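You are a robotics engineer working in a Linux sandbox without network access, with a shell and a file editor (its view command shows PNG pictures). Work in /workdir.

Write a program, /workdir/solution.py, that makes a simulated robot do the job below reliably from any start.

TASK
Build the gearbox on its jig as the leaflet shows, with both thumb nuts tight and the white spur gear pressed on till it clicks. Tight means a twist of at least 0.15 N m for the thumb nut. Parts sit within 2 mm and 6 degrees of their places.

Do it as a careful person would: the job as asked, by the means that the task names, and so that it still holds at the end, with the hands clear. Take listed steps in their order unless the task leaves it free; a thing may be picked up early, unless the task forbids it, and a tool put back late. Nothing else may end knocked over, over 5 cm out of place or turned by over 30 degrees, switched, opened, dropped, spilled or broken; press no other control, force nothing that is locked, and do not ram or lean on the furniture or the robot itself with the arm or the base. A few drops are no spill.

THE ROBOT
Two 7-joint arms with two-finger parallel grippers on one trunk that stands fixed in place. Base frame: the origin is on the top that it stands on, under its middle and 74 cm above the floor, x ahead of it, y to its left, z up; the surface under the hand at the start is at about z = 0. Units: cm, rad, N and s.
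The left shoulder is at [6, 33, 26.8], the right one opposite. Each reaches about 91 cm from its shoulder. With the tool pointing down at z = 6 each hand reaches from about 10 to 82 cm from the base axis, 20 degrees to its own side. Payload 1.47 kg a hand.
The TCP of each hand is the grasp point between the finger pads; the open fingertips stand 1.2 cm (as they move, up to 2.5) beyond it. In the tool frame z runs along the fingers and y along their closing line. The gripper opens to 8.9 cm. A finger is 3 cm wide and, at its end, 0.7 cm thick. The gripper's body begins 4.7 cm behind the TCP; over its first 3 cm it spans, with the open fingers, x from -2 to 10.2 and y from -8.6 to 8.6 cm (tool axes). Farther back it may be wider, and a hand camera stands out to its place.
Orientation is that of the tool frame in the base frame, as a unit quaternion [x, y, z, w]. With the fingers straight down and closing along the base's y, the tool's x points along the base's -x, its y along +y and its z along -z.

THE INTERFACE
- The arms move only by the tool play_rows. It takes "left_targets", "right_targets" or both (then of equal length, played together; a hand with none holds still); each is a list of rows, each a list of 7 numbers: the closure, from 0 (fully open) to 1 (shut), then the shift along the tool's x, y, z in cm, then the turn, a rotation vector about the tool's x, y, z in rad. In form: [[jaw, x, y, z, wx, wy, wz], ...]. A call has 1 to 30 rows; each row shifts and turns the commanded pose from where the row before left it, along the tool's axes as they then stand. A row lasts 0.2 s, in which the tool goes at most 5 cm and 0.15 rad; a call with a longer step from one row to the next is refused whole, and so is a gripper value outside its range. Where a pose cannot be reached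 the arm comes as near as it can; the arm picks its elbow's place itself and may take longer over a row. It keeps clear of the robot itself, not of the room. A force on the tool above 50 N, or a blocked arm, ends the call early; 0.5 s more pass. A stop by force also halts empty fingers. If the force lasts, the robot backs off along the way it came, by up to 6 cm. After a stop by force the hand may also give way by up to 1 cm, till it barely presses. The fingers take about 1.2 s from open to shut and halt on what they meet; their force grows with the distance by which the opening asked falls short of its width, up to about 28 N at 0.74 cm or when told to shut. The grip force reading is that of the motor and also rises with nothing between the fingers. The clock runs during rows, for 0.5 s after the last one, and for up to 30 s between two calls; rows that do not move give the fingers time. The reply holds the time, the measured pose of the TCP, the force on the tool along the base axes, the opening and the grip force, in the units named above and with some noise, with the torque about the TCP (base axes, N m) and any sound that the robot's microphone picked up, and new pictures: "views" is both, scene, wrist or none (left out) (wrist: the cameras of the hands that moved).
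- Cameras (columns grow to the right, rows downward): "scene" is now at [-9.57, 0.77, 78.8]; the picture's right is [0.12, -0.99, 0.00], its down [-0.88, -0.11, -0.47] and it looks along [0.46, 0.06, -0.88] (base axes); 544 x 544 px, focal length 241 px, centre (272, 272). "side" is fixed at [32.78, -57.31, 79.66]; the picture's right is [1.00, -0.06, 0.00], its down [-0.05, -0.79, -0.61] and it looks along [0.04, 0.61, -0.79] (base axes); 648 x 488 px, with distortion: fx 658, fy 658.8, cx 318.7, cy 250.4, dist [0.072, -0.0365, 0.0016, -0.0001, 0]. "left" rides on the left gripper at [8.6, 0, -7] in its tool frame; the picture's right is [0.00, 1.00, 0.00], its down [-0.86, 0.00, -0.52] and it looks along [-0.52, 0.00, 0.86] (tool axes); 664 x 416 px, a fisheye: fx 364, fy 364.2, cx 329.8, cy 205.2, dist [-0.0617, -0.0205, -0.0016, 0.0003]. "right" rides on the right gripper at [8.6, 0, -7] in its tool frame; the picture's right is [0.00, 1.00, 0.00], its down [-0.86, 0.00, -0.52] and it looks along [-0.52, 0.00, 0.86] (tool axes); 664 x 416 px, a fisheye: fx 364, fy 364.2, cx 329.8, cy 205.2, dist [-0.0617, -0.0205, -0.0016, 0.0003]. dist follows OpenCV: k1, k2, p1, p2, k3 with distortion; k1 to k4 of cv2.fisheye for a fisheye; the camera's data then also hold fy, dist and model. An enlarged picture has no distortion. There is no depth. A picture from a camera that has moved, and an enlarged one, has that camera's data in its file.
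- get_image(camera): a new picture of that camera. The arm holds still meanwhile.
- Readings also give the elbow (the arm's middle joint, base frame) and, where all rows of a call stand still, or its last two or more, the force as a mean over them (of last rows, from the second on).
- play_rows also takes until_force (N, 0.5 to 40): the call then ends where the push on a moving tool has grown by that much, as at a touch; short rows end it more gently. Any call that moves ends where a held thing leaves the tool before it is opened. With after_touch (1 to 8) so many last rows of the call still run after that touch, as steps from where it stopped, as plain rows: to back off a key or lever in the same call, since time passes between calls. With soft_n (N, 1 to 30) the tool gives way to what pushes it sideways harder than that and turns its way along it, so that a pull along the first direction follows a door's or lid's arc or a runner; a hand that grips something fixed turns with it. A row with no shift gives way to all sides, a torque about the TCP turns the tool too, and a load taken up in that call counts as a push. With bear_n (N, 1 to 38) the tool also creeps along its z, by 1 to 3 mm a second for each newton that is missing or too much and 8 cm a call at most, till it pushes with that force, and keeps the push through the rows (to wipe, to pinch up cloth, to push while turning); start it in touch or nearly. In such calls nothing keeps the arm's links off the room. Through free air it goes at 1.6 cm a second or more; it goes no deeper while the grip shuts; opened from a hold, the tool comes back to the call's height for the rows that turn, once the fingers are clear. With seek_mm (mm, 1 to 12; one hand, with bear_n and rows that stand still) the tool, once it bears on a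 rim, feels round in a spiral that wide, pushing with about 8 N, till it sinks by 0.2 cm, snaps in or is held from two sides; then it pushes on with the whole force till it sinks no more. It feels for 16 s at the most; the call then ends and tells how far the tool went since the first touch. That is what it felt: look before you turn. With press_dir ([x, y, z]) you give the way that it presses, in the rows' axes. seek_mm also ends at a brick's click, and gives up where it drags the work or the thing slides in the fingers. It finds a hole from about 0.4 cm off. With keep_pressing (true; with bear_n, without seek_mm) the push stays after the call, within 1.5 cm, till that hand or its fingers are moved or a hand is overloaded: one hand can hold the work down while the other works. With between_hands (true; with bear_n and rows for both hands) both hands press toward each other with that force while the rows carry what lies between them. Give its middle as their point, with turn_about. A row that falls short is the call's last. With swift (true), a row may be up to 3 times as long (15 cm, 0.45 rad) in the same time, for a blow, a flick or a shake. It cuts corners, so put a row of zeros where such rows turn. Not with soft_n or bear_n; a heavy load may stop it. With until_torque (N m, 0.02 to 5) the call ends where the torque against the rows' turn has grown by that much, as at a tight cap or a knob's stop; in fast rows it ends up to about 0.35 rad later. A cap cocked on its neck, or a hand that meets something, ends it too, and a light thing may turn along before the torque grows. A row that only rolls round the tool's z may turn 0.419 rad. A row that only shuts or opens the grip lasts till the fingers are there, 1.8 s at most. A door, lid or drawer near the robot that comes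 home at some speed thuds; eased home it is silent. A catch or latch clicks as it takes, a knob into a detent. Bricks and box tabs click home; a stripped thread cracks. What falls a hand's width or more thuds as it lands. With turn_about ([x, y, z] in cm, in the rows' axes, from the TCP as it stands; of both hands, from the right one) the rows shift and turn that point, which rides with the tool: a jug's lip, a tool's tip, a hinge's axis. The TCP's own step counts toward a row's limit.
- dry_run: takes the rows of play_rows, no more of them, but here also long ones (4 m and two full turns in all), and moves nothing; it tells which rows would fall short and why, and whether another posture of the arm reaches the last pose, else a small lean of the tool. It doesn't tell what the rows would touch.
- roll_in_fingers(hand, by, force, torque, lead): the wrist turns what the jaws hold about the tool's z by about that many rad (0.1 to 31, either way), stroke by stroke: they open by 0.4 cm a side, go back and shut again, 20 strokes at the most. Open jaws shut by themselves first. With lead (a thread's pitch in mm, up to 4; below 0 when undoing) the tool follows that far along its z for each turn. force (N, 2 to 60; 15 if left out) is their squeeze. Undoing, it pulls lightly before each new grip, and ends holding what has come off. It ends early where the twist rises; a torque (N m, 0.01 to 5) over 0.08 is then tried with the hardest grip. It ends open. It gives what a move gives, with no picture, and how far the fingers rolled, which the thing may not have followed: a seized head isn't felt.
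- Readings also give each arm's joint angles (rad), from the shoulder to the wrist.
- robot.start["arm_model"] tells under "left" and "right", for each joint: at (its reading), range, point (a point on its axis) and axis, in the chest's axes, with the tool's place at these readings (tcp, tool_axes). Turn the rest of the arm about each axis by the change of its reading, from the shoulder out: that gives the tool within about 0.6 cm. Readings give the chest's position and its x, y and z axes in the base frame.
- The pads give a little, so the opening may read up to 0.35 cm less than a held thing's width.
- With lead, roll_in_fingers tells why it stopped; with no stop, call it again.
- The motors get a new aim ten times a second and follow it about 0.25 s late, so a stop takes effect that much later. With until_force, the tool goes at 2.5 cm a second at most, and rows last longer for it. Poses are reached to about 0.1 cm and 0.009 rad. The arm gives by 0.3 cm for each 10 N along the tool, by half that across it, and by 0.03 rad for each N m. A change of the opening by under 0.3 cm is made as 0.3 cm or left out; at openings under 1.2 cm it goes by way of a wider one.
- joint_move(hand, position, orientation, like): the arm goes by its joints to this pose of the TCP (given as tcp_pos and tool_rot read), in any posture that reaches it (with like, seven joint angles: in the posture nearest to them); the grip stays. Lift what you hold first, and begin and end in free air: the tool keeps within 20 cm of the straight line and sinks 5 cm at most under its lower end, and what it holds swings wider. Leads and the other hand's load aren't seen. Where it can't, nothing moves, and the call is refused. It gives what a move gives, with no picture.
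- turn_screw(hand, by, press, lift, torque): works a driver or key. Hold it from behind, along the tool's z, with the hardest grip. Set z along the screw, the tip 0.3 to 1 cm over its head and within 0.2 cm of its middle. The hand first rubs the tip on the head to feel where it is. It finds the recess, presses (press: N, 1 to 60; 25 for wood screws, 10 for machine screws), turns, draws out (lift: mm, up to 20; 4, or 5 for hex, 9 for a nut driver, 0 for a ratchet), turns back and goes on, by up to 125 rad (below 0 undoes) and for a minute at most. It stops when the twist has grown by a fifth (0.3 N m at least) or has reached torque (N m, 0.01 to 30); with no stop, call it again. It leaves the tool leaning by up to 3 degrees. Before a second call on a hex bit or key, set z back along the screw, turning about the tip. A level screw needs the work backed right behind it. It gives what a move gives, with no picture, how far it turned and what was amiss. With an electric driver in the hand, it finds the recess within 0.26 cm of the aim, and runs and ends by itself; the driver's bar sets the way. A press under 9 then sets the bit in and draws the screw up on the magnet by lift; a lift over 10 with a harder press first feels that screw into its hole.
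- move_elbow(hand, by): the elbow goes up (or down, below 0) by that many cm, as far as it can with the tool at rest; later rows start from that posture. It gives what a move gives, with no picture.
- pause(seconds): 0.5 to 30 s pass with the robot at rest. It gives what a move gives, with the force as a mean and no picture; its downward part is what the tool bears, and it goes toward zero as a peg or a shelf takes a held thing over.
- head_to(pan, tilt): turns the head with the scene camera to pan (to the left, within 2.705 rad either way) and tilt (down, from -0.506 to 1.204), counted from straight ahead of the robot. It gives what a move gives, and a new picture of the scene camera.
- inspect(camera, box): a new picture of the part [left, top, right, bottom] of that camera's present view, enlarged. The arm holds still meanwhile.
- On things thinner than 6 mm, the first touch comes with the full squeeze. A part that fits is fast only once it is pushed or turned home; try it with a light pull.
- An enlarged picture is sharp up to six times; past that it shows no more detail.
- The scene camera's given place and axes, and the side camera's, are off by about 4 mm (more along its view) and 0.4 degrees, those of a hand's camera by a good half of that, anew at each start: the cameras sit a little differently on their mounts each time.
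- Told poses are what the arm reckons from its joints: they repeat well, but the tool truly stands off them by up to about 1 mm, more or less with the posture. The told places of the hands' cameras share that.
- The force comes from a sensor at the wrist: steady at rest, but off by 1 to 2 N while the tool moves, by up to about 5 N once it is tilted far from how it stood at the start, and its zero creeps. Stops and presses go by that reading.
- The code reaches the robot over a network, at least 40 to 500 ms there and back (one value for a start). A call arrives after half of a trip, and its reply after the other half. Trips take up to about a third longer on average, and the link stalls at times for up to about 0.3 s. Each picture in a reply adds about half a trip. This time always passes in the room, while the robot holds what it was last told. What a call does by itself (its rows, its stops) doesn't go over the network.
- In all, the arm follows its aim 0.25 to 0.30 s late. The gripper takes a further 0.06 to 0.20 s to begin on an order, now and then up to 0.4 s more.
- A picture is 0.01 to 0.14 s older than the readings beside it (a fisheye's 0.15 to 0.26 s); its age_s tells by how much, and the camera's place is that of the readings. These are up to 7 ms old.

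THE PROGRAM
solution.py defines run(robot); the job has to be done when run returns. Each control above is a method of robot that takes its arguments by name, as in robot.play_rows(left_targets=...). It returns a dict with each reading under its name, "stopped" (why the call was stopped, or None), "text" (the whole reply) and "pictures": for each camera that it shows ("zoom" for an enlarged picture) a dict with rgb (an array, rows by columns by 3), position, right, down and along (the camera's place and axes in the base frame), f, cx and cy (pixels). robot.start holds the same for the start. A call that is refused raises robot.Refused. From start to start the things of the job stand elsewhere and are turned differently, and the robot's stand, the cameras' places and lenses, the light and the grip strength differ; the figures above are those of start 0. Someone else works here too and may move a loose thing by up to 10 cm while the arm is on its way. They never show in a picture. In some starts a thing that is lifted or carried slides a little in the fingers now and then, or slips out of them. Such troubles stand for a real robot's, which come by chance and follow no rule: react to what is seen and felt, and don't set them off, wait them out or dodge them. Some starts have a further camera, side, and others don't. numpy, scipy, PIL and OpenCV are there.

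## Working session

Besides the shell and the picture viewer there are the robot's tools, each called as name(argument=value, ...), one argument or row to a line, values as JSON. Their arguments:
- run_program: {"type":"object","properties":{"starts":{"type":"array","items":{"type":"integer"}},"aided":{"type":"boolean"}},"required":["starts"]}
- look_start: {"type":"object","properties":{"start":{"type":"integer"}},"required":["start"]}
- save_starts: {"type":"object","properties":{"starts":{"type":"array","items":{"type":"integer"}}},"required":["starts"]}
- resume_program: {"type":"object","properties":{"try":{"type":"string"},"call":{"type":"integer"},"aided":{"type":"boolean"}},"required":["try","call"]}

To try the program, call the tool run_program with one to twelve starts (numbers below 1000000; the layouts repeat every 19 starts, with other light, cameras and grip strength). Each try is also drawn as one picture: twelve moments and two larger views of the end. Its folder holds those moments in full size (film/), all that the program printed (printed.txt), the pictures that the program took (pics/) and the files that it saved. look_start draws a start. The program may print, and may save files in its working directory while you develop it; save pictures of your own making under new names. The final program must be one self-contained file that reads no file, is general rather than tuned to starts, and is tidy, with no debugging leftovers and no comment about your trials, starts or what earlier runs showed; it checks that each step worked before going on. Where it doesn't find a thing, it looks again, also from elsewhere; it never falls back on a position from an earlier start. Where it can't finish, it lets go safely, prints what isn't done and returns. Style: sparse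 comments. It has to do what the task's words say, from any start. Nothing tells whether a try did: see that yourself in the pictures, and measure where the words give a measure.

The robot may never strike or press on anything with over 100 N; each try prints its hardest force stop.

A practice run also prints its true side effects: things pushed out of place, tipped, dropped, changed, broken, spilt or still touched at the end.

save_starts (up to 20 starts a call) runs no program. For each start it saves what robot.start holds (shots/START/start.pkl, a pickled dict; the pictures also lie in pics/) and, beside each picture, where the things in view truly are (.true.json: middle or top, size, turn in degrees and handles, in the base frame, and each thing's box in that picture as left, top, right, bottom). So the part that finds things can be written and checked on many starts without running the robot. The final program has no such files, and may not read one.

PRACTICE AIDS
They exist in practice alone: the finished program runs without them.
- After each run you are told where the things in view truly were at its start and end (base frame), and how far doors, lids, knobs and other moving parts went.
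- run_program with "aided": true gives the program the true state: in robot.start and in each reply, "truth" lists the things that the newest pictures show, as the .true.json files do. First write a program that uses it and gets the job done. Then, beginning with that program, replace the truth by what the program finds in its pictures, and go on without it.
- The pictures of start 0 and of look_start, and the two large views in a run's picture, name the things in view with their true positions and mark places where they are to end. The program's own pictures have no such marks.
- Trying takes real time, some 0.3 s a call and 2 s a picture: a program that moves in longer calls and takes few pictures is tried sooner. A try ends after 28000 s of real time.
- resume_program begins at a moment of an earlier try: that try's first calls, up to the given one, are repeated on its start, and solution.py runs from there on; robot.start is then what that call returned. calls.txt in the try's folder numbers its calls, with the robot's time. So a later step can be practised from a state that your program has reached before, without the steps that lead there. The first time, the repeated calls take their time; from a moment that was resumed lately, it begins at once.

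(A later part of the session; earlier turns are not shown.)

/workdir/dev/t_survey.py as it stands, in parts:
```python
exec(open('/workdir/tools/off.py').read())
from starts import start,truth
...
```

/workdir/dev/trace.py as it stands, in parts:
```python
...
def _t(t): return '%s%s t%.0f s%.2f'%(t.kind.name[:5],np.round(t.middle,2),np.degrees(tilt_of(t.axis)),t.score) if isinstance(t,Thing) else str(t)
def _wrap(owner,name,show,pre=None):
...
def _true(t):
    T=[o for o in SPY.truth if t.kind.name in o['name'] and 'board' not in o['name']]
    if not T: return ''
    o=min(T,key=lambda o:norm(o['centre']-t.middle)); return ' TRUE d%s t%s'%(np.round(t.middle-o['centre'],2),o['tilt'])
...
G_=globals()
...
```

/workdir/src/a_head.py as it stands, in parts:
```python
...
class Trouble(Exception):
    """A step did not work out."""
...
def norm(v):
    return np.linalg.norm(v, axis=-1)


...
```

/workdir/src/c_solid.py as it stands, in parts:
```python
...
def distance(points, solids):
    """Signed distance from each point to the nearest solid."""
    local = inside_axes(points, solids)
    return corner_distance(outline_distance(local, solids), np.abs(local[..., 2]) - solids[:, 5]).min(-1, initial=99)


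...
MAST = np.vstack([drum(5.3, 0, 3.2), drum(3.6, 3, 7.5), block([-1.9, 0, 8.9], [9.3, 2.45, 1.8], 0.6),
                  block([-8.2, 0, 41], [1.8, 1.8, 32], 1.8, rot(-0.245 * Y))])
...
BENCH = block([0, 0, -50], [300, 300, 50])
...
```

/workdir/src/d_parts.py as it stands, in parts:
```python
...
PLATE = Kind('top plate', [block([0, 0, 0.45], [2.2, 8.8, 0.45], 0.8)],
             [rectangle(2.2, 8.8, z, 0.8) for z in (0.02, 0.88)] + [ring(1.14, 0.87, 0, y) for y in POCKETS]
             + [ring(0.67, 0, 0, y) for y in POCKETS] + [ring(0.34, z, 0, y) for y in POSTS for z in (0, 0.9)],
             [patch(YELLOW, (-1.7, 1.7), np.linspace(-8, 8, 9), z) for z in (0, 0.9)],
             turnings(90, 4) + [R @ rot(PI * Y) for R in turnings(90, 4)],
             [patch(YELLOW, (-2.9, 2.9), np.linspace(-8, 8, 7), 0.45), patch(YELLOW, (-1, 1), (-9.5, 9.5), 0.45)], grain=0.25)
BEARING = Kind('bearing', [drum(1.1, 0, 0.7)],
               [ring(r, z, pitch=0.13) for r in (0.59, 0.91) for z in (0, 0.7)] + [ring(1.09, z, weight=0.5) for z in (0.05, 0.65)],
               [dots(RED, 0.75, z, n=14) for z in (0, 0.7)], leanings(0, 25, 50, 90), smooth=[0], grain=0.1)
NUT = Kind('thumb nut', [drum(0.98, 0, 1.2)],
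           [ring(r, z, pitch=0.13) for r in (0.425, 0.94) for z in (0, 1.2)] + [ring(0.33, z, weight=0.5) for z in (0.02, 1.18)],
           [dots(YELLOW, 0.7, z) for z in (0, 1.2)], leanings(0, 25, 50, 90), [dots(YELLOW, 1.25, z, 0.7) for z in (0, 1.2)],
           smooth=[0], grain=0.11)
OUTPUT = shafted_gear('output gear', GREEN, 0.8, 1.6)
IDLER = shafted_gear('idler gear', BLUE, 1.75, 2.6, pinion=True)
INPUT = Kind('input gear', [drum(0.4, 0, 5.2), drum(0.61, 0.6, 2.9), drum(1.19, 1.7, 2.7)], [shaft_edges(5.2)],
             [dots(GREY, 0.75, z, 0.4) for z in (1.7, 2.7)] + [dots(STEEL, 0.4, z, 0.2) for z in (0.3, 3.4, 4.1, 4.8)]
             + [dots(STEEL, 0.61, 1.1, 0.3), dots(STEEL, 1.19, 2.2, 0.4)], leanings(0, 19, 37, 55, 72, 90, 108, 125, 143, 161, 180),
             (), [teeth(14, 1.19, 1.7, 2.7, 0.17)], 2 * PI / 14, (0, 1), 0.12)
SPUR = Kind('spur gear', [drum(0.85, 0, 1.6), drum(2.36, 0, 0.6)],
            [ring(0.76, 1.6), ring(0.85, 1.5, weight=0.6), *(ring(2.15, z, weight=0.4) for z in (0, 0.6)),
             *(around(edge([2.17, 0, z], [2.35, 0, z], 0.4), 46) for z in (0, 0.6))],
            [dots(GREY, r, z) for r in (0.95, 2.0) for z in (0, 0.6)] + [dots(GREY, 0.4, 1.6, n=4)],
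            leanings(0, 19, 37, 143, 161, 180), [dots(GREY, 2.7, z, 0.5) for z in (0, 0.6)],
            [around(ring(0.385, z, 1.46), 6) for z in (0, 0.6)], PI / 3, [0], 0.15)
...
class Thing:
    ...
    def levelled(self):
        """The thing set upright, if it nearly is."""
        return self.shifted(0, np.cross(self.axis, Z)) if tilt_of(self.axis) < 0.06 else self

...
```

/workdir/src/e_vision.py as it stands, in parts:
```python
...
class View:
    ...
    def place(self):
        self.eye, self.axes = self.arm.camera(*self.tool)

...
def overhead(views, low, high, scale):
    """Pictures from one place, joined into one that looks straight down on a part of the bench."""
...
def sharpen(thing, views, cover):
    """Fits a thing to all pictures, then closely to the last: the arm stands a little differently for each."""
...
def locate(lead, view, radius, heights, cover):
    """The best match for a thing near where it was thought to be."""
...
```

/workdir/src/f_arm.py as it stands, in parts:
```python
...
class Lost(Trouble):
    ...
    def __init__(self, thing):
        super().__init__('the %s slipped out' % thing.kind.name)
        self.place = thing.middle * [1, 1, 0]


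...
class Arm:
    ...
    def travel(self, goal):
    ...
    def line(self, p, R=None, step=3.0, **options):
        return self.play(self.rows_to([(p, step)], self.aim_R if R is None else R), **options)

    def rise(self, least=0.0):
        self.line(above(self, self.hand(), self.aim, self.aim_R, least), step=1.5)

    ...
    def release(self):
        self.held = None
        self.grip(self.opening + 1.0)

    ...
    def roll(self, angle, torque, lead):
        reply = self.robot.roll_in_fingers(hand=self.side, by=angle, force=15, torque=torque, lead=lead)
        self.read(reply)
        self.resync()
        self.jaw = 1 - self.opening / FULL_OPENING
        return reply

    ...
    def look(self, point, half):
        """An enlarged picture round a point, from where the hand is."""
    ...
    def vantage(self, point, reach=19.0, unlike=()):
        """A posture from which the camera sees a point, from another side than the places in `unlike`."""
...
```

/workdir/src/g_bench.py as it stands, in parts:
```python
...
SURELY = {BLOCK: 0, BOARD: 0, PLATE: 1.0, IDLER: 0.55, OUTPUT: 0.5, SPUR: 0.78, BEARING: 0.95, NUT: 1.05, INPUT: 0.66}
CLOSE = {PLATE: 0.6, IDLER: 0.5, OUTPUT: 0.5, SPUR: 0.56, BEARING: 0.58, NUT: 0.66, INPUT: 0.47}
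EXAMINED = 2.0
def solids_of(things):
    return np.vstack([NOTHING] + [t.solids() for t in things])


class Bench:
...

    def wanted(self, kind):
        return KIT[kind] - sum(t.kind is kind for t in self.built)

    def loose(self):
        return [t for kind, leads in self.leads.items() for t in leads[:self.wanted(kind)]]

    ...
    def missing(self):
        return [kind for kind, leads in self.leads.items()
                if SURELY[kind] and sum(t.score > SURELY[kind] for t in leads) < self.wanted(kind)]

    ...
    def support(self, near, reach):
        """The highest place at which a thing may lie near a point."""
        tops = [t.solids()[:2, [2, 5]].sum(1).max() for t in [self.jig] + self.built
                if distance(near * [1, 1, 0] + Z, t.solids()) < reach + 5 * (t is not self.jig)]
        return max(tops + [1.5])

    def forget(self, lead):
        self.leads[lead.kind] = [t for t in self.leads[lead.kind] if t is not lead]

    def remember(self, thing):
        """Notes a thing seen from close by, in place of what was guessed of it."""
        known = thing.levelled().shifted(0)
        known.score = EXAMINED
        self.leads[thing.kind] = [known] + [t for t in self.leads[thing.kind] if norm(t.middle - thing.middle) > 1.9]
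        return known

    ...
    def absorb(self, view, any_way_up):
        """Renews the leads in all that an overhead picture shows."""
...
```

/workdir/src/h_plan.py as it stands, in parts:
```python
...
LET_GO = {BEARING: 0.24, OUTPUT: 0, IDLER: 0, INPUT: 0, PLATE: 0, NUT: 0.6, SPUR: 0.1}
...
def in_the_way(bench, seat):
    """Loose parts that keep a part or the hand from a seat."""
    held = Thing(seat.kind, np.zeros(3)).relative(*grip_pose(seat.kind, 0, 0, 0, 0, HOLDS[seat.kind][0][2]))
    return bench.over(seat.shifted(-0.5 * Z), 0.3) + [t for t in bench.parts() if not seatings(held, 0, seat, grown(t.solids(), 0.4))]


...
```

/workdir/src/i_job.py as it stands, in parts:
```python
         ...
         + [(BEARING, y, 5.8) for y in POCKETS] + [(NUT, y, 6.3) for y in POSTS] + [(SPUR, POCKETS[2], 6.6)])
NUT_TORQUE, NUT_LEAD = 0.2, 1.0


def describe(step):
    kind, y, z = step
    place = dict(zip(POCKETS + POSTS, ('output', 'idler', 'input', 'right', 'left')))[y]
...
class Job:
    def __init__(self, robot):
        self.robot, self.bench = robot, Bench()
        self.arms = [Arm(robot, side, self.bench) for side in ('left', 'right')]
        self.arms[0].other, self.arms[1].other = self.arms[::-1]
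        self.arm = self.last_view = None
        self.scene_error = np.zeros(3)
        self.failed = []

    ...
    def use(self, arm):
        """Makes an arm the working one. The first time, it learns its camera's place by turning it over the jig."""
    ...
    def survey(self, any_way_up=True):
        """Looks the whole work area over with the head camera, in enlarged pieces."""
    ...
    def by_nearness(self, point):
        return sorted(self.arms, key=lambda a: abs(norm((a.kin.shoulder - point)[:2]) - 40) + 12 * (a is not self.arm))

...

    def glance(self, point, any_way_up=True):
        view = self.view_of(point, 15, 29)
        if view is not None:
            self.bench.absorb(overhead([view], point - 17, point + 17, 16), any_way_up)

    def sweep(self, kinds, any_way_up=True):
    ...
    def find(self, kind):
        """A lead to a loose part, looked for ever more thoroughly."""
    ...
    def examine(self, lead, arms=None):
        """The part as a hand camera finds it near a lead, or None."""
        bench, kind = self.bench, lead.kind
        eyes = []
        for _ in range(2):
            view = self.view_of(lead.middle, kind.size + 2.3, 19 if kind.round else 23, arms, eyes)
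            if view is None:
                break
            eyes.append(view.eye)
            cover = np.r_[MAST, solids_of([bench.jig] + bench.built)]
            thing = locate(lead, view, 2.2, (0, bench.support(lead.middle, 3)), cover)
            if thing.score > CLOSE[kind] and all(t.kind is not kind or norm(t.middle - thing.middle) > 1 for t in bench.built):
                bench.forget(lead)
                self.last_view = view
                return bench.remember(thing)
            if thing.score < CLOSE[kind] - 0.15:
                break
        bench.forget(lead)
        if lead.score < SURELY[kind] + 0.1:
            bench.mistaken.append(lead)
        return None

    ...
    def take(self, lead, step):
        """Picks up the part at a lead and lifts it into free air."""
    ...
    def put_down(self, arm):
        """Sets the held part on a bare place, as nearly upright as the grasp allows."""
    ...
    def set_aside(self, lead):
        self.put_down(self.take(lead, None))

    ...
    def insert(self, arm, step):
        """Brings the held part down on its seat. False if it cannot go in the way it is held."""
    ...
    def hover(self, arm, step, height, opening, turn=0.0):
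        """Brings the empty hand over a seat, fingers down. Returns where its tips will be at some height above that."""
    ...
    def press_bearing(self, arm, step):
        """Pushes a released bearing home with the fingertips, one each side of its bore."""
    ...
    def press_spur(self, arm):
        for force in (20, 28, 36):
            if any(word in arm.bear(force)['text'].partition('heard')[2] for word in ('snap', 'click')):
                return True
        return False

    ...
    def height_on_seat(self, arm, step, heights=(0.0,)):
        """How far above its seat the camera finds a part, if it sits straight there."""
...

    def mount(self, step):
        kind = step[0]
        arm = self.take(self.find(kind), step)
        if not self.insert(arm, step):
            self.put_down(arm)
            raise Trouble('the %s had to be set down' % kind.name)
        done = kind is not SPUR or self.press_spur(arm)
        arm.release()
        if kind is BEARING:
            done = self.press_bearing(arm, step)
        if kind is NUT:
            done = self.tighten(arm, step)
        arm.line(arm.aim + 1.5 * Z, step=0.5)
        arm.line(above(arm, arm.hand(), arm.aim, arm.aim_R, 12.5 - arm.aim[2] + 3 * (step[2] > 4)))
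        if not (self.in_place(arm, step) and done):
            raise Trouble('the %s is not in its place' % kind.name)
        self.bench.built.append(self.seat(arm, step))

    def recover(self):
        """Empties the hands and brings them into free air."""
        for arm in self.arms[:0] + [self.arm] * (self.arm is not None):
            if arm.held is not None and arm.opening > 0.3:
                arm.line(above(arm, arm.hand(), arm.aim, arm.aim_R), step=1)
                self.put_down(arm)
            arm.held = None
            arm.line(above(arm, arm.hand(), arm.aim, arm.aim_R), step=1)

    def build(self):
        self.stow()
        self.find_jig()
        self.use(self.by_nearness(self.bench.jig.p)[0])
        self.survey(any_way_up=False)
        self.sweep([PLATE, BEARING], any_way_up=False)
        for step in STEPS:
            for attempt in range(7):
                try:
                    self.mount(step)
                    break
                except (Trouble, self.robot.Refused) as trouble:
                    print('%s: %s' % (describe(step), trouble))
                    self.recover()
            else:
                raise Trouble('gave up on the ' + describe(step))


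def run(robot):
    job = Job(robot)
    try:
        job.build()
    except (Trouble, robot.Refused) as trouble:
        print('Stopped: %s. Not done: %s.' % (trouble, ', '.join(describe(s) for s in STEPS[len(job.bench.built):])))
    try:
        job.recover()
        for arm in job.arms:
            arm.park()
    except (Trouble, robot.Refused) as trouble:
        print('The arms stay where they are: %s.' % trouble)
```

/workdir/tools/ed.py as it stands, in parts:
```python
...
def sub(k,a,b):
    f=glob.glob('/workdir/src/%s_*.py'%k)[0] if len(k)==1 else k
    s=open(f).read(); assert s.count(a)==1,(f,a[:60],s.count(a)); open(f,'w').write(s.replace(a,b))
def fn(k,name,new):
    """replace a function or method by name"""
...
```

```bash
cd /workdir && cat src/h_plan.py dev/trace.py dev/dbg.py tools/build.sh tools/ed.py; ls dev tools
```

```text
# ---------------------------------------------------------------- planning grasps

# Where a part can be held: radius, height on its axis, and how far the fingertips reach past that point.
# It goes into the gearbox by the first hold; the second serves to turn it upright.
HOLDS = {BEARING: [(1.1, 0.5, 0.15)], NUT: [(0.98, 0.75, 0.45)], PLATE: [(2.2, 0.55, 0.3)],
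         OUTPUT: [(0.4, 3.6, 0.5), (2.69, 1.2, 0.5)], IDLER: [(0.4, 3.6, 0.5), (2.69, 2.2, 0.5)],
         INPUT: [(0.4, 4.1, 0.8), (1.19, 2.2, 0.5)], SPUR: [(0.85, 1.15, 0.4), (2.36, 0.3, 0.25)]}
# How far above its seat a part first meets the gearbox, and how far above it the fingers can let go.
ENTRY = {BEARING: 0.5, OUTPUT: 0.6, IDLER: 0.9, INPUT: 0.9, PLATE: 2.3, NUT: 1.2, SPUR: 1.1}
LET_GO = {BEARING: 0.24, OUTPUT: 0, IDLER: 0, INPUT: 0, PLATE: 0, NUT: 0.6, SPUR: 0.1}
OVER_GEARBOX = 9.4


def spare(balls, p, R, solids):
    """The room round some balls in the tool frame, for one tool pose or an array of them."""
    return (distance(balls[:, :3] @ R.swapaxes(-1, -2) + p[..., None, :], solids) - balls[:, 3]).min(-1)


def above(arm, hand, p, R, least=0.0):
    """The first place straight above a pose at which the hand counts as being in free air."""
    wide = hand + np.outer(np.maximum(1.0, 0.3 * hand[:, 3]) + 0.15, [0, 0, 0, 1])
    up = max(least, TRAVEL_HEIGHT + 0.2 - ((hand[:, :3] @ R.T + p)[:, 2] - hand[:, 3]).min()) + np.arange(0, 16.0)
    free = spare(wide, p + up[:, None] * Z, R, arm.world.solids()) > 0
    return p + up[free.argmax()] * Z


def spins(kind):
    return rot(np.arange(0, 2 * PI, PI / 12 if kind.round else PI)[:, None] * Z)


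def grip_pose(kind, hold, along, pitch, shift, reach):
    """Where the tool is when it holds a part, in the part's axes."""
    radius, height, _ = HOLDS[kind][hold]
    tool = facing(np.array(0.0 if kind.round else PI / 2)) @ rot(pitch * Y)
    return np.array([0, along, height]) + tool @ [shift, 0, reach - fingertip(2 * radius)], tool


def seatings(held, hold, seat, solids, slack=0.0):
    """Tool poses that put a held part on its seat with the hand clear, as (cost, p, R)."""
    kind, width = held.kind, 2 * HOLDS[held.kind][hold][0]
    if hold or tilt_of(-held.axis) > (0.14 if kind is SPUR else 0.9):
        return []
    R = seat.R @ spins(kind) @ held.R.T
    p = seat.p - R @ held.p
    balls = np.r_[hand_balls(width), hand_balls(width + 0.9)]
    room = spare(balls, p + (LET_GO[kind] + slack) * Z, R, solids)
    sideways = spare(balls, p + (LET_GO[kind] + 0.7) * Z, R, solids)
    return [(0.8 * max(0.5 - s, 0), *pose) for r, s, *pose in zip(room, sideways, p, R) if r > -0.04]


def in_the_way(bench, seat):
    """Loose parts that keep a part or the hand from a seat."""
    held = Thing(seat.kind, np.zeros(3)).relative(*grip_pose(seat.kind, 0, 0, 0, 0, HOLDS[seat.kind][0][2]))
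    return bench.over(seat.shifted(-0.5 * Z), 0.3) + [t for t in bench.parts() if not seatings(held, 0, seat, grown(t.solids(), 0.4))]


def plan_seating(arm, held, hold, seat, start=None, but=None, slack=0.0):
    hand = np.r_[hand_balls(2 * HOLDS[held.kind][hold][0]), held.balls()]
    options = [(cost, above(arm, hand, p, R, OVER_GEARBOX - seat.p[2]), R, [(p, R)])
               for cost, p, R in seatings(held, hold, seat, arm.world.clutter(seat.p, 16, but, 0.4), slack)]
    return arm.choose(options, hand, start)


def settings(held, hold):
    """Attitudes in which a held part can be set down on the bench, as (cost, tool axes, tool place over the spot)."""
    kind, balls = held.kind, hand_balls(2 * HOLDS[held.kind][hold][0] + 0.4)
    upright = held.R.T if kind not in (BEARING, NUT) or held.axis[2] < 0 else rot(PI * X) @ held.R.T
    for lean in np.arange(0, 2.7, 0.13):
        for sign in (1, -1):
            R = rot(sign * lean * upright[:, 1]) @ upright
            p = kind.depth(R @ held.R) * Z - R @ held.middle
            if R[2, 2] < -0.35 and spare(balls, p, R, BENCH) > 0.1:
                return lean, p, R
    return None


def grips(kind):
    """Ways to take a part, as (cost, hold, place along it, pitch, shift along the tool's x, reach, opening)."""
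    for hold, (radius, _, reach) in enumerate(HOLDS[kind]):
        for along in (0,) if kind.round else (0, -1.8, 1.8, -3.6, 3.6):
            for pitch in np.array([0, 0.2, 0.4, 0.6, 0.8, 1.05, 1.3, 1.6, 1.9] if kind.round else [0, 0.2, 0.4]):
                for sign in (1, -1) if pitch else (1,):
                    for shift in (0, -0.8, 0.8) if kind.round else (0,):
                        for less in (0, 0.25) if reach > 0.35 else (0,):
                            for gap in (1.4, 0.7):
                                cost = (2 * hold + 0.1 * abs(along) + 1.2 * pitch + 0.45 * abs(shift) + 1.6 * less
                                        + 0.5 * (1.4 - gap))
                                yield cost, hold, along, sign * pitch, shift, reach - less, 2 * radius + gap


class Grasp:
    """The hand comes in along its fingers from `near`. After a long way in, it also leaves that way."""

    def __init__(self, hold, opening, direct, p, R, back=2.5):
        self.hold, self.opening, self.direct, self.p, self.R, self.back = hold, opening, direct, p, R, back
        self.near = p - back * R[:, 2]
        self.exit = self.near + Z if back > 2.5 else p + 3 * Z

    def moved(self, p, R):
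        return Grasp(self.hold, self.opening, self.direct, p, R, self.back)

    def room(self, kind, solids):
        way = np.r_[np.linspace(self.p, self.near, int(self.back + 0.5)), np.linspace(self.p + Z, self.exit, 3),
                    [self.near + 2 * Z, self.near + 5 * Z, self.exit + 3 * Z]]
        return spare(grasp_balls(kind, self.hold, self.opening), way, self.R, solids).min()


def grasp_balls(kind, hold, opening):
    return np.r_[hand_balls(opening), hand_balls(2 * HOLDS[kind][hold][0] + 0.2)]


def plan_grasp(arm, thing, seat, failed=(), seen_from=None):
    """The best grasp of a part that is to go on its seat, or without a seat to be set down, as (cost, posture, grasp)."""
    kind, bench = thing.kind, arm.world
    clutter = bench.clutter(thing.middle, kind.size + 16, thing)
    at_seat = seat and bench.clutter(seat.p, 16, thing, 0.4)
    best, upright = (np.inf, None, None), thing.R @ spins(kind)
    for cost, hold, along, pitch, shift, reach, opening in sorted(grips(kind)):
        if cost + 0.3 > best[0]:
            break
        tcp, tool = grip_pose(kind, hold, along, pitch, shift, reach)
        R, p, radius = upright @ tool, thing.p + upright @ tcp, HOLDS[kind][hold][0]
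        balls, wider = grasp_balls(kind, hold, opening), kind.solids[kind.solids[:, 3] > radius + 0.01]
        usable = (R[:, 2, 2] < -0.35) & (spare(balls, p, R, clutter) > 0.04)
        if (not usable.any() or spare(balls, tcp, tool, kind.solids) < -0.02
                or spare(hand_balls(2 * radius), tcp, tool, wider) < 0.1 + 0.15 * abs(np.sin(pitch))):
            continue
        held = Thing(kind, np.zeros(3)).relative(tcp, tool)
        direct = seat is not None and bool(seatings(held, hold, seat, at_seat))
        if not direct:
            setting = settings(held, hold)
            if setting is None or setting[0] > max(tilt_of(thing.axis) - 0.4, 0.3):
                continue
            cost += 2.5 * (seat is not None) + 2 * setting[0]
        options, hand = [], hand_balls(opening)
        for k in np.nonzero(usable)[0] if cost + 0.3 < best[0] else ():
            extra = 0.7 * tilt_of(-R[k][:, 2]) ** 2 + 2 * abs(R[k][2, 1]) ** 2
            extra += sum(2 * np.exp(-norm(rotvec(f.R.T @ R[k])) ** 2 / 0.3) for f in failed if norm(f.p - p[k]) < 3)
            ways = (Grasp(hold, opening, direct, p[k], R[k], back) for back in (2.5, 6) if cost + extra < best[0])
            grasp = next((g for g in ways if g.room(kind, clutter) > 0.04), None)
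            if grasp is not None:
                extra += 2.5 * max(0.7 - grasp.moved(p[k] + 0.6 * Z, R[k]).room(kind, clutter), 0) + 0.1 * (grasp.back - 2.5)
                high = above(arm, hand, grasp.near, R[k])
                if seen_from is not None:
                    extra += max(0, 0.45 - norm(unit(high + R[k] @ CAMERA_PLACE - thing.middle) - unit(seen_from - thing.middle)))
                if cost + extra < best[0]:
                    options.append((cost + extra, high, R[k], [(grasp.near, R[k]), (p[k], R[k])], grasp))
        total, q, option = arm.choose(options, hand)
        if total < best[0]:
            best = total, q, option[4]
    return best

# ---- tracing, development only
def _t(t): return '%s%s t%.0f s%.2f'%(t.kind.name[:5],np.round(t.middle,2),np.degrees(tilt_of(t.axis)),t.score) if isinstance(t,Thing) else str(t)
def _wrap(owner,name,show,pre=None):
    f=owner[name] if isinstance(owner,dict) else getattr(owner,name)
    def g(*a,**k):
        t0=time.time()
        if pre: SPY.tag=pre(*a,**k); log('> '+SPY.tag)
        r=f(*a,**k); s=show and show(r,*a,**k)
        if s: log(' %s: %s (%.1fs)'%(name,s,time.time()-t0))
        return r
    owner.__setitem__(name,g) if isinstance(owner,dict) else setattr(owner,name,g)
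def _true(t):
    T=[o for o in SPY.truth if t.kind.name in o['name'] and 'board' not in o['name']]
    if not T: return ''
    o=min(T,key=lambda o:norm(o['centre']-t.middle)); return ' TRUE d%s t%s'%(np.round(t.middle-o['centre'],2),o['tilt'])
def _save(view,things):
    pickle.dump([(t.kind.name,t.p,t.R,t.score) for t in things]+[(view.eye,view.axes,view.blockers)],open('f%04d_%d.pkl'%(SPY.n,len(SPY.__dict__.setdefault('fits',[]))),'wb')); SPY.fits.append(0)
G_=globals()
_wrap(G_,'locate',lambda r,k,v,*a:_save(v,[r]) or _t(r)+_true(r))
_wrap(G_,'sharpen',lambda r,t,v,c:len(v)>1 and (_save(v[-1],[r]) or _t(r)+_true(r)))
_wrap(G_,'plan_grasp',lambda r,a,t,*x,**k:'%s %.2f '%(a.side,r[0])+('hold %d open %.1f direct %d pitch %.2f tilt %.2f'%(r[2].hold,r[2].opening,r[2].direct,np.arccos(np.clip(-r[2].R[:,2]@t.axis,-1,1)),tilt_of(-r[2].R[:,2])) if r[2] else ''))
_wrap(Bench,'absorb',lambda r,b,v,*a:' '.join('%s[%s]'%(k.name[:5],' '.join('%.0f,%.0f,%.1f:%.2f'%(*t.middle,t.score) for t in L[:b.wanted(k)+1])) for k,L in b.leads.items())+' unseen %d'%b.unseen.sum())
_wrap(Job,'find_jig',lambda r,j:_t(j.bench.jig)+str([_t(l) for l in j.bench.leaflets]))
_wrap(Job,'use',lambda r,j,a:not a.__dict__.get('told') and (a.__dict__.update(told=1) or '%s %s %s mount %s'%(a.side,np.round(a.jig.p,3),np.round(rotvec(a.jig.R)*100,2),np.round(a.mount*[1,1,1,100,100,100],2))+str(np.round(a.jig.shares,2))))
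_wrap(Job,'survey',lambda r,j,**k:'err %s'%j.scene_error,lambda *a,**k:'survey')
_wrap(Job,'glance',None,lambda j,p,*a,**k:'glance %s'%p)
_wrap(Job,'mount',lambda *a:'DONE',lambda j,s:'MOUNT '+describe(s))
_wrap(Job,'take',None,lambda j,l,s:'take '+_t(l))
_wrap(Job,'close_on',None,lambda j,a,t,g:'close %s'%g.p)
_wrap(Job,'put_down',None,lambda j,a:'put_down')
_wrap(Job,'insert',lambda r,*a:str(r),lambda j,a,s:'insert '+s[0].name)
_wrap(Job,'check_hold',lambda v,j,a,*x:_save(v,[a.held.carried(a.p,a.R)]) or 'in tool %s axis %s s%.2f'%(a.held.p,np.round(a.held.axis,3),a.held.score)+_true(a.held.carried(a.p,a.R)))
_wrap(Job,'assembly',lambda r,j,a,v:'d %s yaw %.4f'%(r.p-a.jig.p,rotvec(r.R@a.jig.R.T)[2]))
_wrap(Job,'line_up',lambda r,*a:'goal %s'%r[0])
_wrap(Job,'in_place',lambda r,*a:str(r)+' '+_t(G_['_rated'])+_true(G_['_rated']),lambda j,a,s:'in_place '+s[0].name)
_wrap(G_,'rated',lambda r,*a:G_.update(_rated=r))
_wrap(Job,'recover',None,lambda j:'recover')
for n_ in('press_bearing','press_spur','tighten'): _wrap(Job,n_,lambda r,*a:str(r))
_run=run
def print(*a): builtins.print(*a); log('!!',*a)
def run(robot):
    global SPY
    SPY=Spy(robot); t0=time.time()
    try: _run(SPY)
    except BaseException: log(traceback.format_exc()); builtins.print(traceback.format_exc()[-400:])
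    log('real %.0f'%(time.time()-t0))

# ---- development only
import builtins, pickle, time, traceback
np.set_printoptions(suppress=True, linewidth=200, precision=2)
_log = open('log.txt', 'w')
def log(*a): builtins.print(*a, file=_log, flush=True)
def extra(r):
    return [l[:150] for l in r['text'].split('\n') if not l.startswith(('time','left_','right_','chest','head pan')) and 'joints allow' not in l]
class Spy:
    def __init__(s, robot): s.robot=robot; s.start=robot.start; s.Refused=robot.Refused; s.n=0; s.last=robot.start; s.truth=robot.start.get('truth',[]); s.tag=''
    def __getattr__(s, name):
        def call(**k):
            t=time.time()
            try: r=getattr(s.robot,name)(**k)
            except s.Refused as e:
                log('   REFUSED',name,str(e)[:200],np.round(k.get('like',0),2)); raise
            s.n+=1
            if 'truth' in r and r['truth']: s.truth=r['truth']
            if 'time' in r and 'right_tcp_pos' in r: s.last=r
            if name in('inspect','get_image'):
                pic=dict(list(r['pictures'].values())[0]); pic['rgb']=cv2.imencode('.png',pic['rgb'])[1]
                pickle.dump(dict(pic=pic,cam=k['camera'],last={a:b for a,b in s.last.items() if a not in('pictures','arm_model')},truth=r.get('truth'),tag=s.tag),open('p%04d.pkl'%s.n,'wb'))
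                log('   [%d] pic'%s.n,k['camera'],s.tag)
            elif name=='joint_move':
                q=np.array(r[k['hand']+'_joint angles']); log('   [%d] t%.0f jm'%(s.n,r['time']),k['hand'][0],np.array(k['position']),q,*(['OFF',np.array(k['like'])] if np.abs(q-k['like']).max()>0.05 else []),*extra(r))
            elif name!='dry_run':
                h='left' if 'left_targets' in k or k.get('hand')=='left' else 'right'
                log('   [%d] t%.0f'%(s.n,r['time']),name[:5],h[0],np.array(r[h+'_tcp_pos']),'f',np.array(r[h+'_contact_force']),'w',r[h+'_grip_width'],{a:b for a,b in k.items() if 'targets' not in a and a!='hand'} or '',*[e.replace('the force on the tool changed by as much as was asked; the commanded pose now lies on the row','force')[:110] for e in extra(r)])
            return r
        return call
#!/bin/bash
# build.sh [final | extra files]
cd /workdir
if [ "$1" = final ]; then cat src/*.py > solution.py; else cat src/*.py dev/dbg.py dev/trace.py "$@" > solution.py; fi
python3 -m pyflakes solution.py 2>/dev/null | head; python3 -c "
import time; t=time.time(); s=open('/workdir/solution.py').read().replace(\"open('log.txt', 'w')\",'None'); exec(s); print('ok',len(s.split(chr(10))),'lines %.1fs'%(time.time()-t))"
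import glob
def sub(k,a,b):
    f=glob.glob('/workdir/src/%s_*.py'%k)[0] if len(k)==1 else k
    s=open(f).read(); assert s.count(a)==1,(f,a[:60],s.count(a)); open(f,'w').write(s.replace(a,b))
def fn(k,name,new):
    """replace a function or method by name"""
    import re
    f=glob.glob('/workdir/src/%s_*.py'%k)[0]; L=open(f).read().split('\n')
    new=new.strip('\n'); ind=len(new)-len(new.lstrip(' ')) if new else None
    I=[i for i,l in enumerate(L) if re.match(r' *(def|class) %s[(:]'%name,l) and (ind is None or len(l)-len(l.lstrip(' '))==ind)]; assert len(I)==1,(name,I)
    i=I[0]; ind=len(L[i])-len(L[i].lstrip(' ')); j=i+1
    while j<len(L) and (not L[j].strip() or len(L[j])-len(L[j].lstrip(' '))>ind): j+=1
    if new:
        while not L[j-1].strip(): j-=1
    L[i:j]=new.split('\n') if new else []
    open(f,'w').write('\n'.join(L))
dev:
dbg.py
dims.py
e1.py
e10.py
e11.py
e2.py
e3.py
e4.py
e5.py
e6.py
e7.py
e8.py
e9.py
lib0.py
mounts.pkl
t_col.py
t_dim.py
t_jig.py
t_kin.py
t_loc.py
t_part.py
t_survey.py
trace.py
vis0.py

tools:
build.sh
ed.py
far.py
fits.py
geo.py
holds.py
lg
load.py
mont.py
off.py
pics.py
selfc.py
starts.py
top.py
track.py
```

```bash
cd /workdir && cat > /tmp/edit1.py <<'EOF'
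import sys; sys.path.insert(0,'/workdir/tools')
from ed import *
sub('i',"NUT_TORQUE, NUT_LEAD = 0.2, 1.0\n","""NUT_TORQUE, NUT_LEAD = 0.2, 1.0
# The score from which a part counts as seen on its seat, and from how high up it can still be brought home.
SEATED = {BEARING: 0.45, OUTPUT: 0.4, IDLER: 0.4, INPUT: 0.4, PLATE: 0.45, NUT: 0.4, SPUR: 0.4}
NEARLY_HOME = {BEARING: 0.55, OUTPUT: 0.25, IDLER: 0.25, INPUT: 0.25, PLATE: 0.25, NUT: 1.1, SPUR: 1.0}
""")
sub('f',"self.place = thing.middle * [1, 1, 0]","self.thing = thing")
sub('i',"self.arm = self.last_view = None","self.arm = self.last_view = self.begun = None")
fn('i','view_of','''
    def visit(self, point, reach, arms=None, unlike=()):
        """Brings a hand camera to where it sees a place. False if neither can get there."""
        for arm in arms or self.by_nearness(point):
            if arm.vantage(point, reach, unlike)[1] is not None:
                self.use(arm).travel(arm.vantage(point, reach, unlike)[1])
                return True
        return False
''')
fn('i','glance','''
    def glance(self, point, any_way_up=True):
        if self.visit(point, 29):
            self.bench.absorb(overhead([self.arm.look(point, 15)], point - 17, point + 17, 16), any_way_up)
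''')
fn('i','examine','''
    def examine(self, lead, arms=None, tries=2):
        """The part as a hand camera finds it near a lead, or None."""
        bench, kind = self.bench, lead.kind
        eyes = []
        while len(eyes) < tries and self.visit(lead.middle, 19 if kind.round else 23, arms, eyes):
            view = self.arm.look(lead.middle, kind.size + 2.3)
            eyes.append(view.eye)
            thing = locate(lead, view, 2.2, (0, bench.support(lead.middle, 3)), bench.cover())
            if thing.score > CLOSE[kind] and bench.plausible(thing):
                bench.forget(lead)
                self.last_view = view
                return bench.remember(thing)
            if thing.score < CLOSE[kind] - 0.15:
                break
        bench.forget(lead)
        if lead.score < SURELY[kind] + 0.1:
            bench.mistaken.append(lead)
        return None
''')
sub('i',"""            cover = np.r_[MAST, solids_of([bench.jig] + bench.built)]
            seen = sharpen(thing, [views[0], views[-1]], cover).levelled()""","""            seen = sharpen(thing, [views[0], views[-1]], bench.cover()).levelled()""")
sub('g',"""    def wanted(self, kind):""","""    def cover(self):
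        return np.r_[MAST, solids_of([self.jig] + self.built)]

    def plausible(self, thing):
        \"\"\"Whether a loose part can be where it seems to be.\"\"\"
        balls = thing.balls()
        return (np.median(distance(balls[:, :3], np.r_[BENCH, self.cover()]) - balls[:, 3]) > -0.3
                and all(t.kind is not thing.kind or norm(t.middle - thing.middle) > 1 for t in self.built))

    def wanted(self, kind):""")
fn('i','tighten','''
    def tighten(self, arm, step, height):
        """Runs a nut that stands so high above its seat down its stud, and tightens it."""
        if arm.line(self.hover(arm, step, height + 0.25, 3.0, 0.8), step=0.25, until_force=4.5)['stopped']:
            return False
        for _ in range(6):
            reply = arm.roll(25, NUT_TORQUE, NUT_LEAD)
            if reply['stopped']:
                return 'torque asked' in reply['stopped']
        return False
''')
fn('i','mount','''
    def mount(self, step):
        kind, lead = step[0], None
        for other in in_the_way(self.bench, self.seat(self.arm, step))[:2]:
            if other.kind is kind:
                lead = other
            elif other in self.bench.loose():
                self.set_aside(other)
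        arm = self.take(lead or self.find(kind), step)
        self.begun = step
        if not self.insert(arm, step):
            self.put_down(arm)
            raise Trouble('the %s had to be set down' % kind.name)
        done = kind is not SPUR or self.press_spur(arm)
        arm.release()
        if kind is BEARING:
            done = self.press_bearing(arm, step)
        if kind is NUT:
            done = self.tighten(arm, step, LET_GO[NUT])
        self.confirm(arm, step, done)

    def confirm(self, arm, step, done):
        arm.line(arm.aim + 1.5 * Z, step=0.5)
        arm.rise(12.5 - arm.aim[2] + 3 * (step[2] > 4))
        if not (done and abs(self.height_on_seat(arm, step)) < 0.25):
            raise Trouble('the %s is not in its place' % step[0].name)
        self.bench.built.append(self.seat(arm, step))

    def make_good(self, step):
        """Brings home a part that an earlier attempt left on its seat. False if none sits straight there."""
        kind, seat = step[0], self.seat(self.arm, step)
        if not self.visit(seat.middle, 19 if kind.round else 23):
            return False
        arm, done = self.arm, True
        height = self.height_on_seat(arm, step, (0, 0.4, 0.8))
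        if height > NEARLY_HOME[kind]:
            self.examine(Thing(kind, seat.p, seat.R, EXAMINED), tries=1)
            return False
        self.bench.leads[kind] = [t for t in self.bench.leads[kind] if norm(t.middle - seat.middle) > 1.9]
        if kind is BEARING:
            self.hover(arm, step, BEARING.height, 1.25)
            done = self.press_bearing(arm, step)
        if kind is NUT:
            done = self.tighten(arm, step, max(height, 0))
        if kind is SPUR:
            arm.line(self.hover(arm, step, 0.6, 2.3) - 0.2 * Z, step=0.15, until_force=4.5)
            self.press_spur(arm)
        self.confirm(arm, step, done)
        return True
''')
fn('i','recover','''
    def recover(self, trouble):
        """Empties the working hand, brings it into free air and looks for what it has lost."""
        for arm in [self.arm] * 4 if self.arm else ():
            try:
                if isinstance(trouble, Lost):
                    arm.held = None
                arm.rise()
                if arm.held is not None:
                    self.put_down(arm)
                if isinstance(trouble, Lost):
                    self.glance(trouble.thing.middle * [1, 1, 0])
                    if trouble.thing.kind in self.bench.missing():
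                        self.survey()
                return
            except (Trouble, self.robot.Refused) as again:
                trouble = again
''')
sub('i',"""            for attempt in range(7):
                try:
                    self.mount(step)
                    break""","""            for attempt in range(9):
                try:
                    if not (self.begun is step and attempt % 4 and self.make_good(step)):
                        self.mount(step)
                    break""")
sub('i',"""                    self.recover()
            else:""","""                    self.recover(trouble)
            else:""")
sub('i',"""STEPS[len(job.bench.built):])))
    try:
        job.recover()
""","""STEPS[len(job.bench.built):])))
        job.recover(trouble)
    try:
""")
sub('dev/trace.py',"""_wrap(Job,'in_place',lambda r,*a:str(r)+' '+_t(G_['_rated'])+_true(G_['_rated']),lambda j,a,s:'in_place '+s[0].name)""",
"""_wrap(Job,'height_on_seat',lambda r,*a:'%.2f'%r+' '+_t(G_['_rated'])+_true(G_['_rated']),lambda j,a,s,*x:'in_place '+s[0].name)
_wrap(Job,'make_good',lambda r,*a:str(r),lambda j,s:'make_good')
_wrap(Job,'mesh',lambda r,j,a,p,R:'felt %s'%(r-p))""")
sub('dev/trace.py',"lambda j:'recover'","lambda j,t:'recover'")
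sub('dev/dbg.py',"if 'targets' not in a and a!='hand'","if 'targets' not in a and a not in('hand','press_dir','turn_about')")
EOF
python3 /tmp/edit1.py && tools/build.sh && grep -n "class Thing" -A12 src/*.py | head -30
```

```text
ok 2018 lines 0.4s
!! ok 2018 lines 0.4s
src/d_parts.py:160:class Thing:
src/d_parts.py-161-    def __init__(self, kind, p, R=np.eye(3), score=0.0):
src/d_parts.py-162-        self.kind, self.p, self.R, self.score = kind, np.array(p, float), R, score
src/d_parts.py-163-
src/d_parts.py-164-    @property
src/d_parts.py-165-    def middle(self):
src/d_parts.py-166-        return self.p + self.R @ self.kind.middle
src/d_parts.py-167-
src/d_parts.py-168-    @property
src/d_parts.py-169-    def axis(self):
src/d_parts.py-170-        return self.R[:, 2]
src/d_parts.py-171-
src/d_parts.py-172-    def solids(self):
```

run_program(
  starts=[0,1,3,13],
  aided=true,
)

```text
start 0: the program ran to its end; ended at 1783 s after 1352 calls; force stops 0; side effects: none; picture: runs/021_start0/film.png
truly, at the start (base frame, cm): gearbox bearing middle [19.7, 23.8, 1.7], turned -77.0 degrees; gearbox bearing middle [24.4, 24.9, 1.7], turned -77.0 degrees; gearbox bearing middle [29.0, 26.0, 1.7], turned -77.0 degrees; gearbox bearing middle [20.8, 19.1, 1.7], turned -77.0 degrees; gearbox bearing middle [25.5, 20.2, 1.7], turned -77.0 degrees; gearbox bearing middle [30.2, 21.3, 1.7], turned -77.0 degrees; output gear middle [20.3, 3.3, 2.1], turned -2.0 degrees; idler gear middle [37.2, -3.7, 2.1], turned 74.0 degrees; input gear middle [37.4, 17.9, 2.6], turned -68.0 degrees; top plate middle [44.8, 1.7, 0.5], turned -106.0 degrees; thumb nut middle [44.9, 17.2, 0.6], turned -42.0 degrees; thumb nut middle [41.0, -20.5, 0.6],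 turned -2.0 degrees; spur gear middle [39.1, -19.0, 2.0], turned 19.0 degrees; gear block middle [30.8, -17.2, 0.6], turned -104.0 degrees; bearing board middle [24.9, 22.5, 0.8], turned -77.0 degrees; gearbox leaflet middle [62.4, 14.7, 13.3], turned -88.0 degrees
truly, at the end (base frame, cm): gearbox bearing middle [29.6, 9.6, 6.2], turned -104.0 degrees; gearbox bearing middle [29.5, 2.4, 6.2], turned -52.0 degrees; gearbox bearing middle [29.6, 6.0, 6.2], turned -107.0 degrees; gearbox bearing middle [29.5, 9.6, 2.8], turned -125.0 degrees; gearbox bearing middle [29.5, 2.4, 2.8], turned -110.0 degrees; gearbox bearing middle [29.5, 6.0, 2.8], turned -99.0 degrees; output gear middle [29.5, 2.4, 4.6], turned -4.0 degrees; idler gear middle [29.6, 6.0, 4.6], turned 81.0 degrees; input gear middle [29.5, 9.6, 5.1], turned 12.0 degrees; top plate middle [29.6, 6.0, 5.9], turned -90.0 degrees; thumb nut middle [29.5, -1.6, 6.9], turned -56.0 degrees; thumb nut middle [41.0, -20.5, 0.6], turned -2.0 degrees; spur gear middle [39.1, -19.0, 2.0], turned 19.0 degrees
input gear: the input gear is not in its place
input gear: the left arm refuses a posture
 line 1008, in fillFormat
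    max_val = np.max(abs_non_zero)
    return _wrapreduction(a, np.maximum, 'max', axis, None, out,
                          keepdims=keepdims, initial=initial, where=where)
RecursionError: maximum recursion depth exceeded

start 1: the program ran to its end; ended at 1182 s after 510 calls; force stops 0; side effects: none; picture: runs/021_start1/film.png
truly, at the start (base frame, cm): gearbox bearing middle [22.3, 58.3, 1.7], turned -98.0 degrees; gearbox bearing middle [27.0, 57.7, 1.7], turned -98.0 degrees; gearbox bearing middle [31.8, 57.0, 1.7], turned -98.0 degrees; gearbox bearing middle [21.6, 53.5, 1.7], turned -98.0 degrees; gearbox bearing middle [26.4, 52.9, 1.7], turned -98.0 degrees; gearbox bearing middle [31.1, 52.3, 1.7], turned -98.0 degrees; output gear middle [34.9, 36.3, 2.1], turned -29.0 degrees; idler gear middle [12.0, 18.0, 1.8], turned 57.0 degrees; input gear middle [49.2, 11.4, 2.6], turned -5.0 degrees; top plate middle [7.6, 55.7, 0.5], turned -67.0 degrees; thumb nut middle [15.1, 30.6, 0.6], turned 32.0 degrees; thumb nut middle [37.7, 12.0, 0.6], turned -33.0 degrees; spur gear middle [32.8, 25.1, 0.8], turned -43.0 degrees; light bar middle [40.5, -10.0, 1.1], turned 0.0 degrees; sand board middle [24.0, -6.1, 1.7], turned 0.0 degrees; clamp nut middle [35.0, -13.0, 0.6], turned -90.0 degrees
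truly, at the end (base frame, cm): gearbox bearing middle [24.5, 34.6, 6.2], turned -34.0 degrees; gearbox bearing middle [24.5, 34.6, 2.8], turned -110.0 degrees; gearbox bearing middle [24.5, 27.4, 6.2], turned -128.0 degrees; gearbox bearing middle [24.5, 31.0, 2.8], turned -127.0 degrees; gearbox bearing middle [24.5, 27.4, 2.8], turned -52.0 degrees; gearbox bearing middle [24.5, 31.0, 6.2], turned -158.0 degrees; output gear middle [24.5, 27.4, 4.6], turned -53.0 degrees; idler gear middle [24.5, 31.1, 4.6], turned 53.0 degrees; input gear middle [24.5, 34.6, 5.1], turned 2.0 degrees; top plate middle [24.5, 31.1, 5.9], turned 90.0 degrees; thumb nut middle [15.1, 30.6, 0.6], turned 32.0 degrees; thumb nut middle [24.5, 23.4, 6.9], turned -73.0 degrees; spur gear middle [32.8, 25.1, 0.8], turned -43.0 degrees
lower idler bearing: the bearing had to be set down
lower input bearing: the grasp of the bearing failed
lower input bearing: the left arm refuses a posture
input gear: the input gear is not in its place
upper input bearing: the left arm refuses a posture
right thumb nut: the thumb nut cannot be grasped where it lies
left thumb nut: the thumb nut cannot be grasped where it lies
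left thumb nut: the thumb nut cannot be grasped where it lies
left thumb nut: the thumb nut cannot be grasped where it lies
left thumb nut: the thumb nut cannot be grasped where it lies
left thumb nut: the thumb nut cannot be grasped where it lies
left thumb nut: the thumb nut cannot be grasped where it lies
left thumb nut: the thumb nut cannot be grasped where it lies
left thumb nut: the thumb nut cannot be grasped where it lies
left thumb nut: the thumb nut cannot be grasped where it lies
Stopped: gave up on the left thumb nut. Not done: left thumb nut, spur gear.

start 3: the program ran to its end; ended at 1375 s after 608 calls; force stops 0; side effects: none; picture: runs/021_start3/film.png
truly, at the start (base frame, cm): gearbox bearing middle [14.7, 22.4, 1.7], turned -72.0 degrees; gearbox bearing middle [19.3, 23.9, 1.7], turned -72.0 degrees; gearbox bearing middle [23.8, 25.3, 1.7], turned -72.0 degrees; gearbox bearing middle [16.2, 17.9, 1.7], turned -72.0 degrees; gearbox bearing middle [20.7, 19.3, 1.7], turned -72.0 degrees; gearbox bearing middle [25.3, 20.8, 1.7], turned -72.0 degrees; output gear middle [13.6, -5.3, 2.1], turned -23.0 degrees; idler gear middle [24.6, -3.3, 2.1], turned -161.0 degrees; input gear middle [16.1, 4.5, 3.4], turned 6.0 degrees; top plate middle [33.3, -0.1, 0.5], turned -103.0 degrees; thumb nut middle [30.9, 30.0, 0.6], turned 0.0 degrees; thumb nut middle [32.6, 12.4, 0.6], turned -8.0 degrees; spur gear middle [12.0, -16.5, 2.0], turned 85.0 degrees; gearbox leaflet middle [51.7, -0.3, 13.3], turned -87.0 degrees; bearing board middle [20.0, 21.6, 0.8], turned -72.0 degrees; gear block middle [15.8, -19.2, 0.6], turned -106.0 degrees
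truly, at the end (base frame, cm): gearbox bearing middle [19.5, 4.6, 6.2], turned -40.0 degrees; gearbox bearing middle [19.5, -2.6, 6.2], turned -90.0 degrees; gearbox bearing middle [19.5, 1.0, 6.2], turned -48.0 degrees; gearbox bearing middle [19.5, -2.6, 2.8], turned -38.0 degrees; gearbox bearing middle [19.5, 1.0, 2.8], turned -98.0 degrees; gearbox bearing middle [19.5, 4.6, 2.8], turned -160.0 degrees; output gear middle [19.5, -2.6, 4.6], turned -40.0 degrees; idler gear middle [19.5, 1.0, 4.6], turned -160.0 degrees; input gear middle [19.5, 4.7, 5.1], turned 1.0 degrees; top plate middle [19.5, 1.1, 5.9], turned -90.0 degrees; thumb nut middle [19.5, 8.6, 6.9], turned -30.0 degrees; thumb nut middle [19.5, -6.6, 6.9], turned -47.0 degrees; spur gear middle [19.5, 4.7, 7.4], turned 73.0 degrees
lower output bearing: the grasp of the bearing failed
top plate: the top plate is not where it was
upper output bearing: the grasp of the bearing failed
upper output bearing: the grasp of the bearing failed
upper output bearing: the grasp of the bearing failed
upper output bearing: the grasp of the bearing failed
upper input bearing: the bearing had to be set down
spur gear: the right arm refuses a posture
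spur gear: the right arm refuses a posture
spur gear: the right arm refuses a posture
spur gear: the spur gear had to be set down

start 13: the program ran to its end; ended at 891 s after 374 calls; force stops 0; side effects: none; picture: runs/021_start13/film.png
truly, at the start (base frame, cm): gearbox bearing middle [22.1, 20.6, 1.7], turned -89.0 degrees; gearbox bearing middle [26.9, 20.6, 1.7], turned -89.0 degrees; gearbox bearing middle [31.7, 20.7, 1.7], turned -89.0 degrees; gearbox bearing middle [22.2, 15.8, 1.7], turned -89.0 degrees; gearbox bearing middle [27.0, 15.8, 1.7], turned -89.0 degrees; gearbox bearing middle [31.8, 15.9, 1.7], turned -89.0 degrees; output gear middle [35.0, -6.0, 2.1], turned -60.0 degrees; idler gear middle [22.4, -9.2, 1.8], turned -179.0 degrees; input gear middle [42.9, -0.3, 2.3], turned 10.0 degrees; top plate middle [43.4, -1.4, 0.5], turned -86.0 degrees; thumb nut middle [45.4, 15.9, 0.6], turned 160.0 degrees; thumb nut middle [36.6, 1.9, 0.6], turned -160.0 degrees; spur gear middle [35.0, -18.6, 1.6], turned 148.0 degrees; gear block middle [27.1, -24.2, 0.6], turned -92.0 degrees; bearing board middle [27.0, 18.2, 0.8], turned -89.0 degrees; gearbox leaflet middle [62.0, 3.2, 13.3], turned -87.0 degrees
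truly, at the end (base frame, cm): gearbox bearing middle [22.1, 20.6, 1.7], turned -89.0 degrees; gearbox bearing middle [26.9, 20.6, 1.7], turned -89.0 degrees; gearbox bearing middle [31.7, 20.7, 1.7], turned -89.0 degrees; gearbox bearing middle [29.5, -0.4, 2.8], turned -88.0 degrees; gearbox bearing middle [29.5, -7.6, 2.7], turned -100.0 degrees; gearbox bearing middle [29.5, -4.0, 2.8], turned -103.0 degrees; output gear middle [29.5, -7.6, 4.6], turned -33.0 degrees; idler gear middle [29.5, -4.0, 4.6], turned 160.0 degrees; input gear middle [47.6, -26.3, 2.6], turned -30.0 degrees; top plate middle [47.5, -26.3, 0.5], turned -120.0 degrees; thumb nut middle [45.4, 15.9, 0.6], turned 160.0 degrees; thumb nut middle [36.6, 1.9, 0.6], turned -160.0 degrees; spur gear middle [35.0, -18.6, 1.6], turned 148.0 degrees
input gear: the input gear is not where it was
input gear: the input gear is not where it was
input gear: the input gear is not where it was
input gear: the input gear is not where it was
input gear: the input gear is not where it was
input gear: the input gear is not where it was
input gear: the input gear is not where it was
input gear: the input gear is not where it was
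input gear: the input gear is not where it was
Stopped: gave up on the input gear. Not done: input gear, top plate, upper output bearing, upper idler bearing, upper input bearing, right thumb nut, left thumb nut, spur gear.
```

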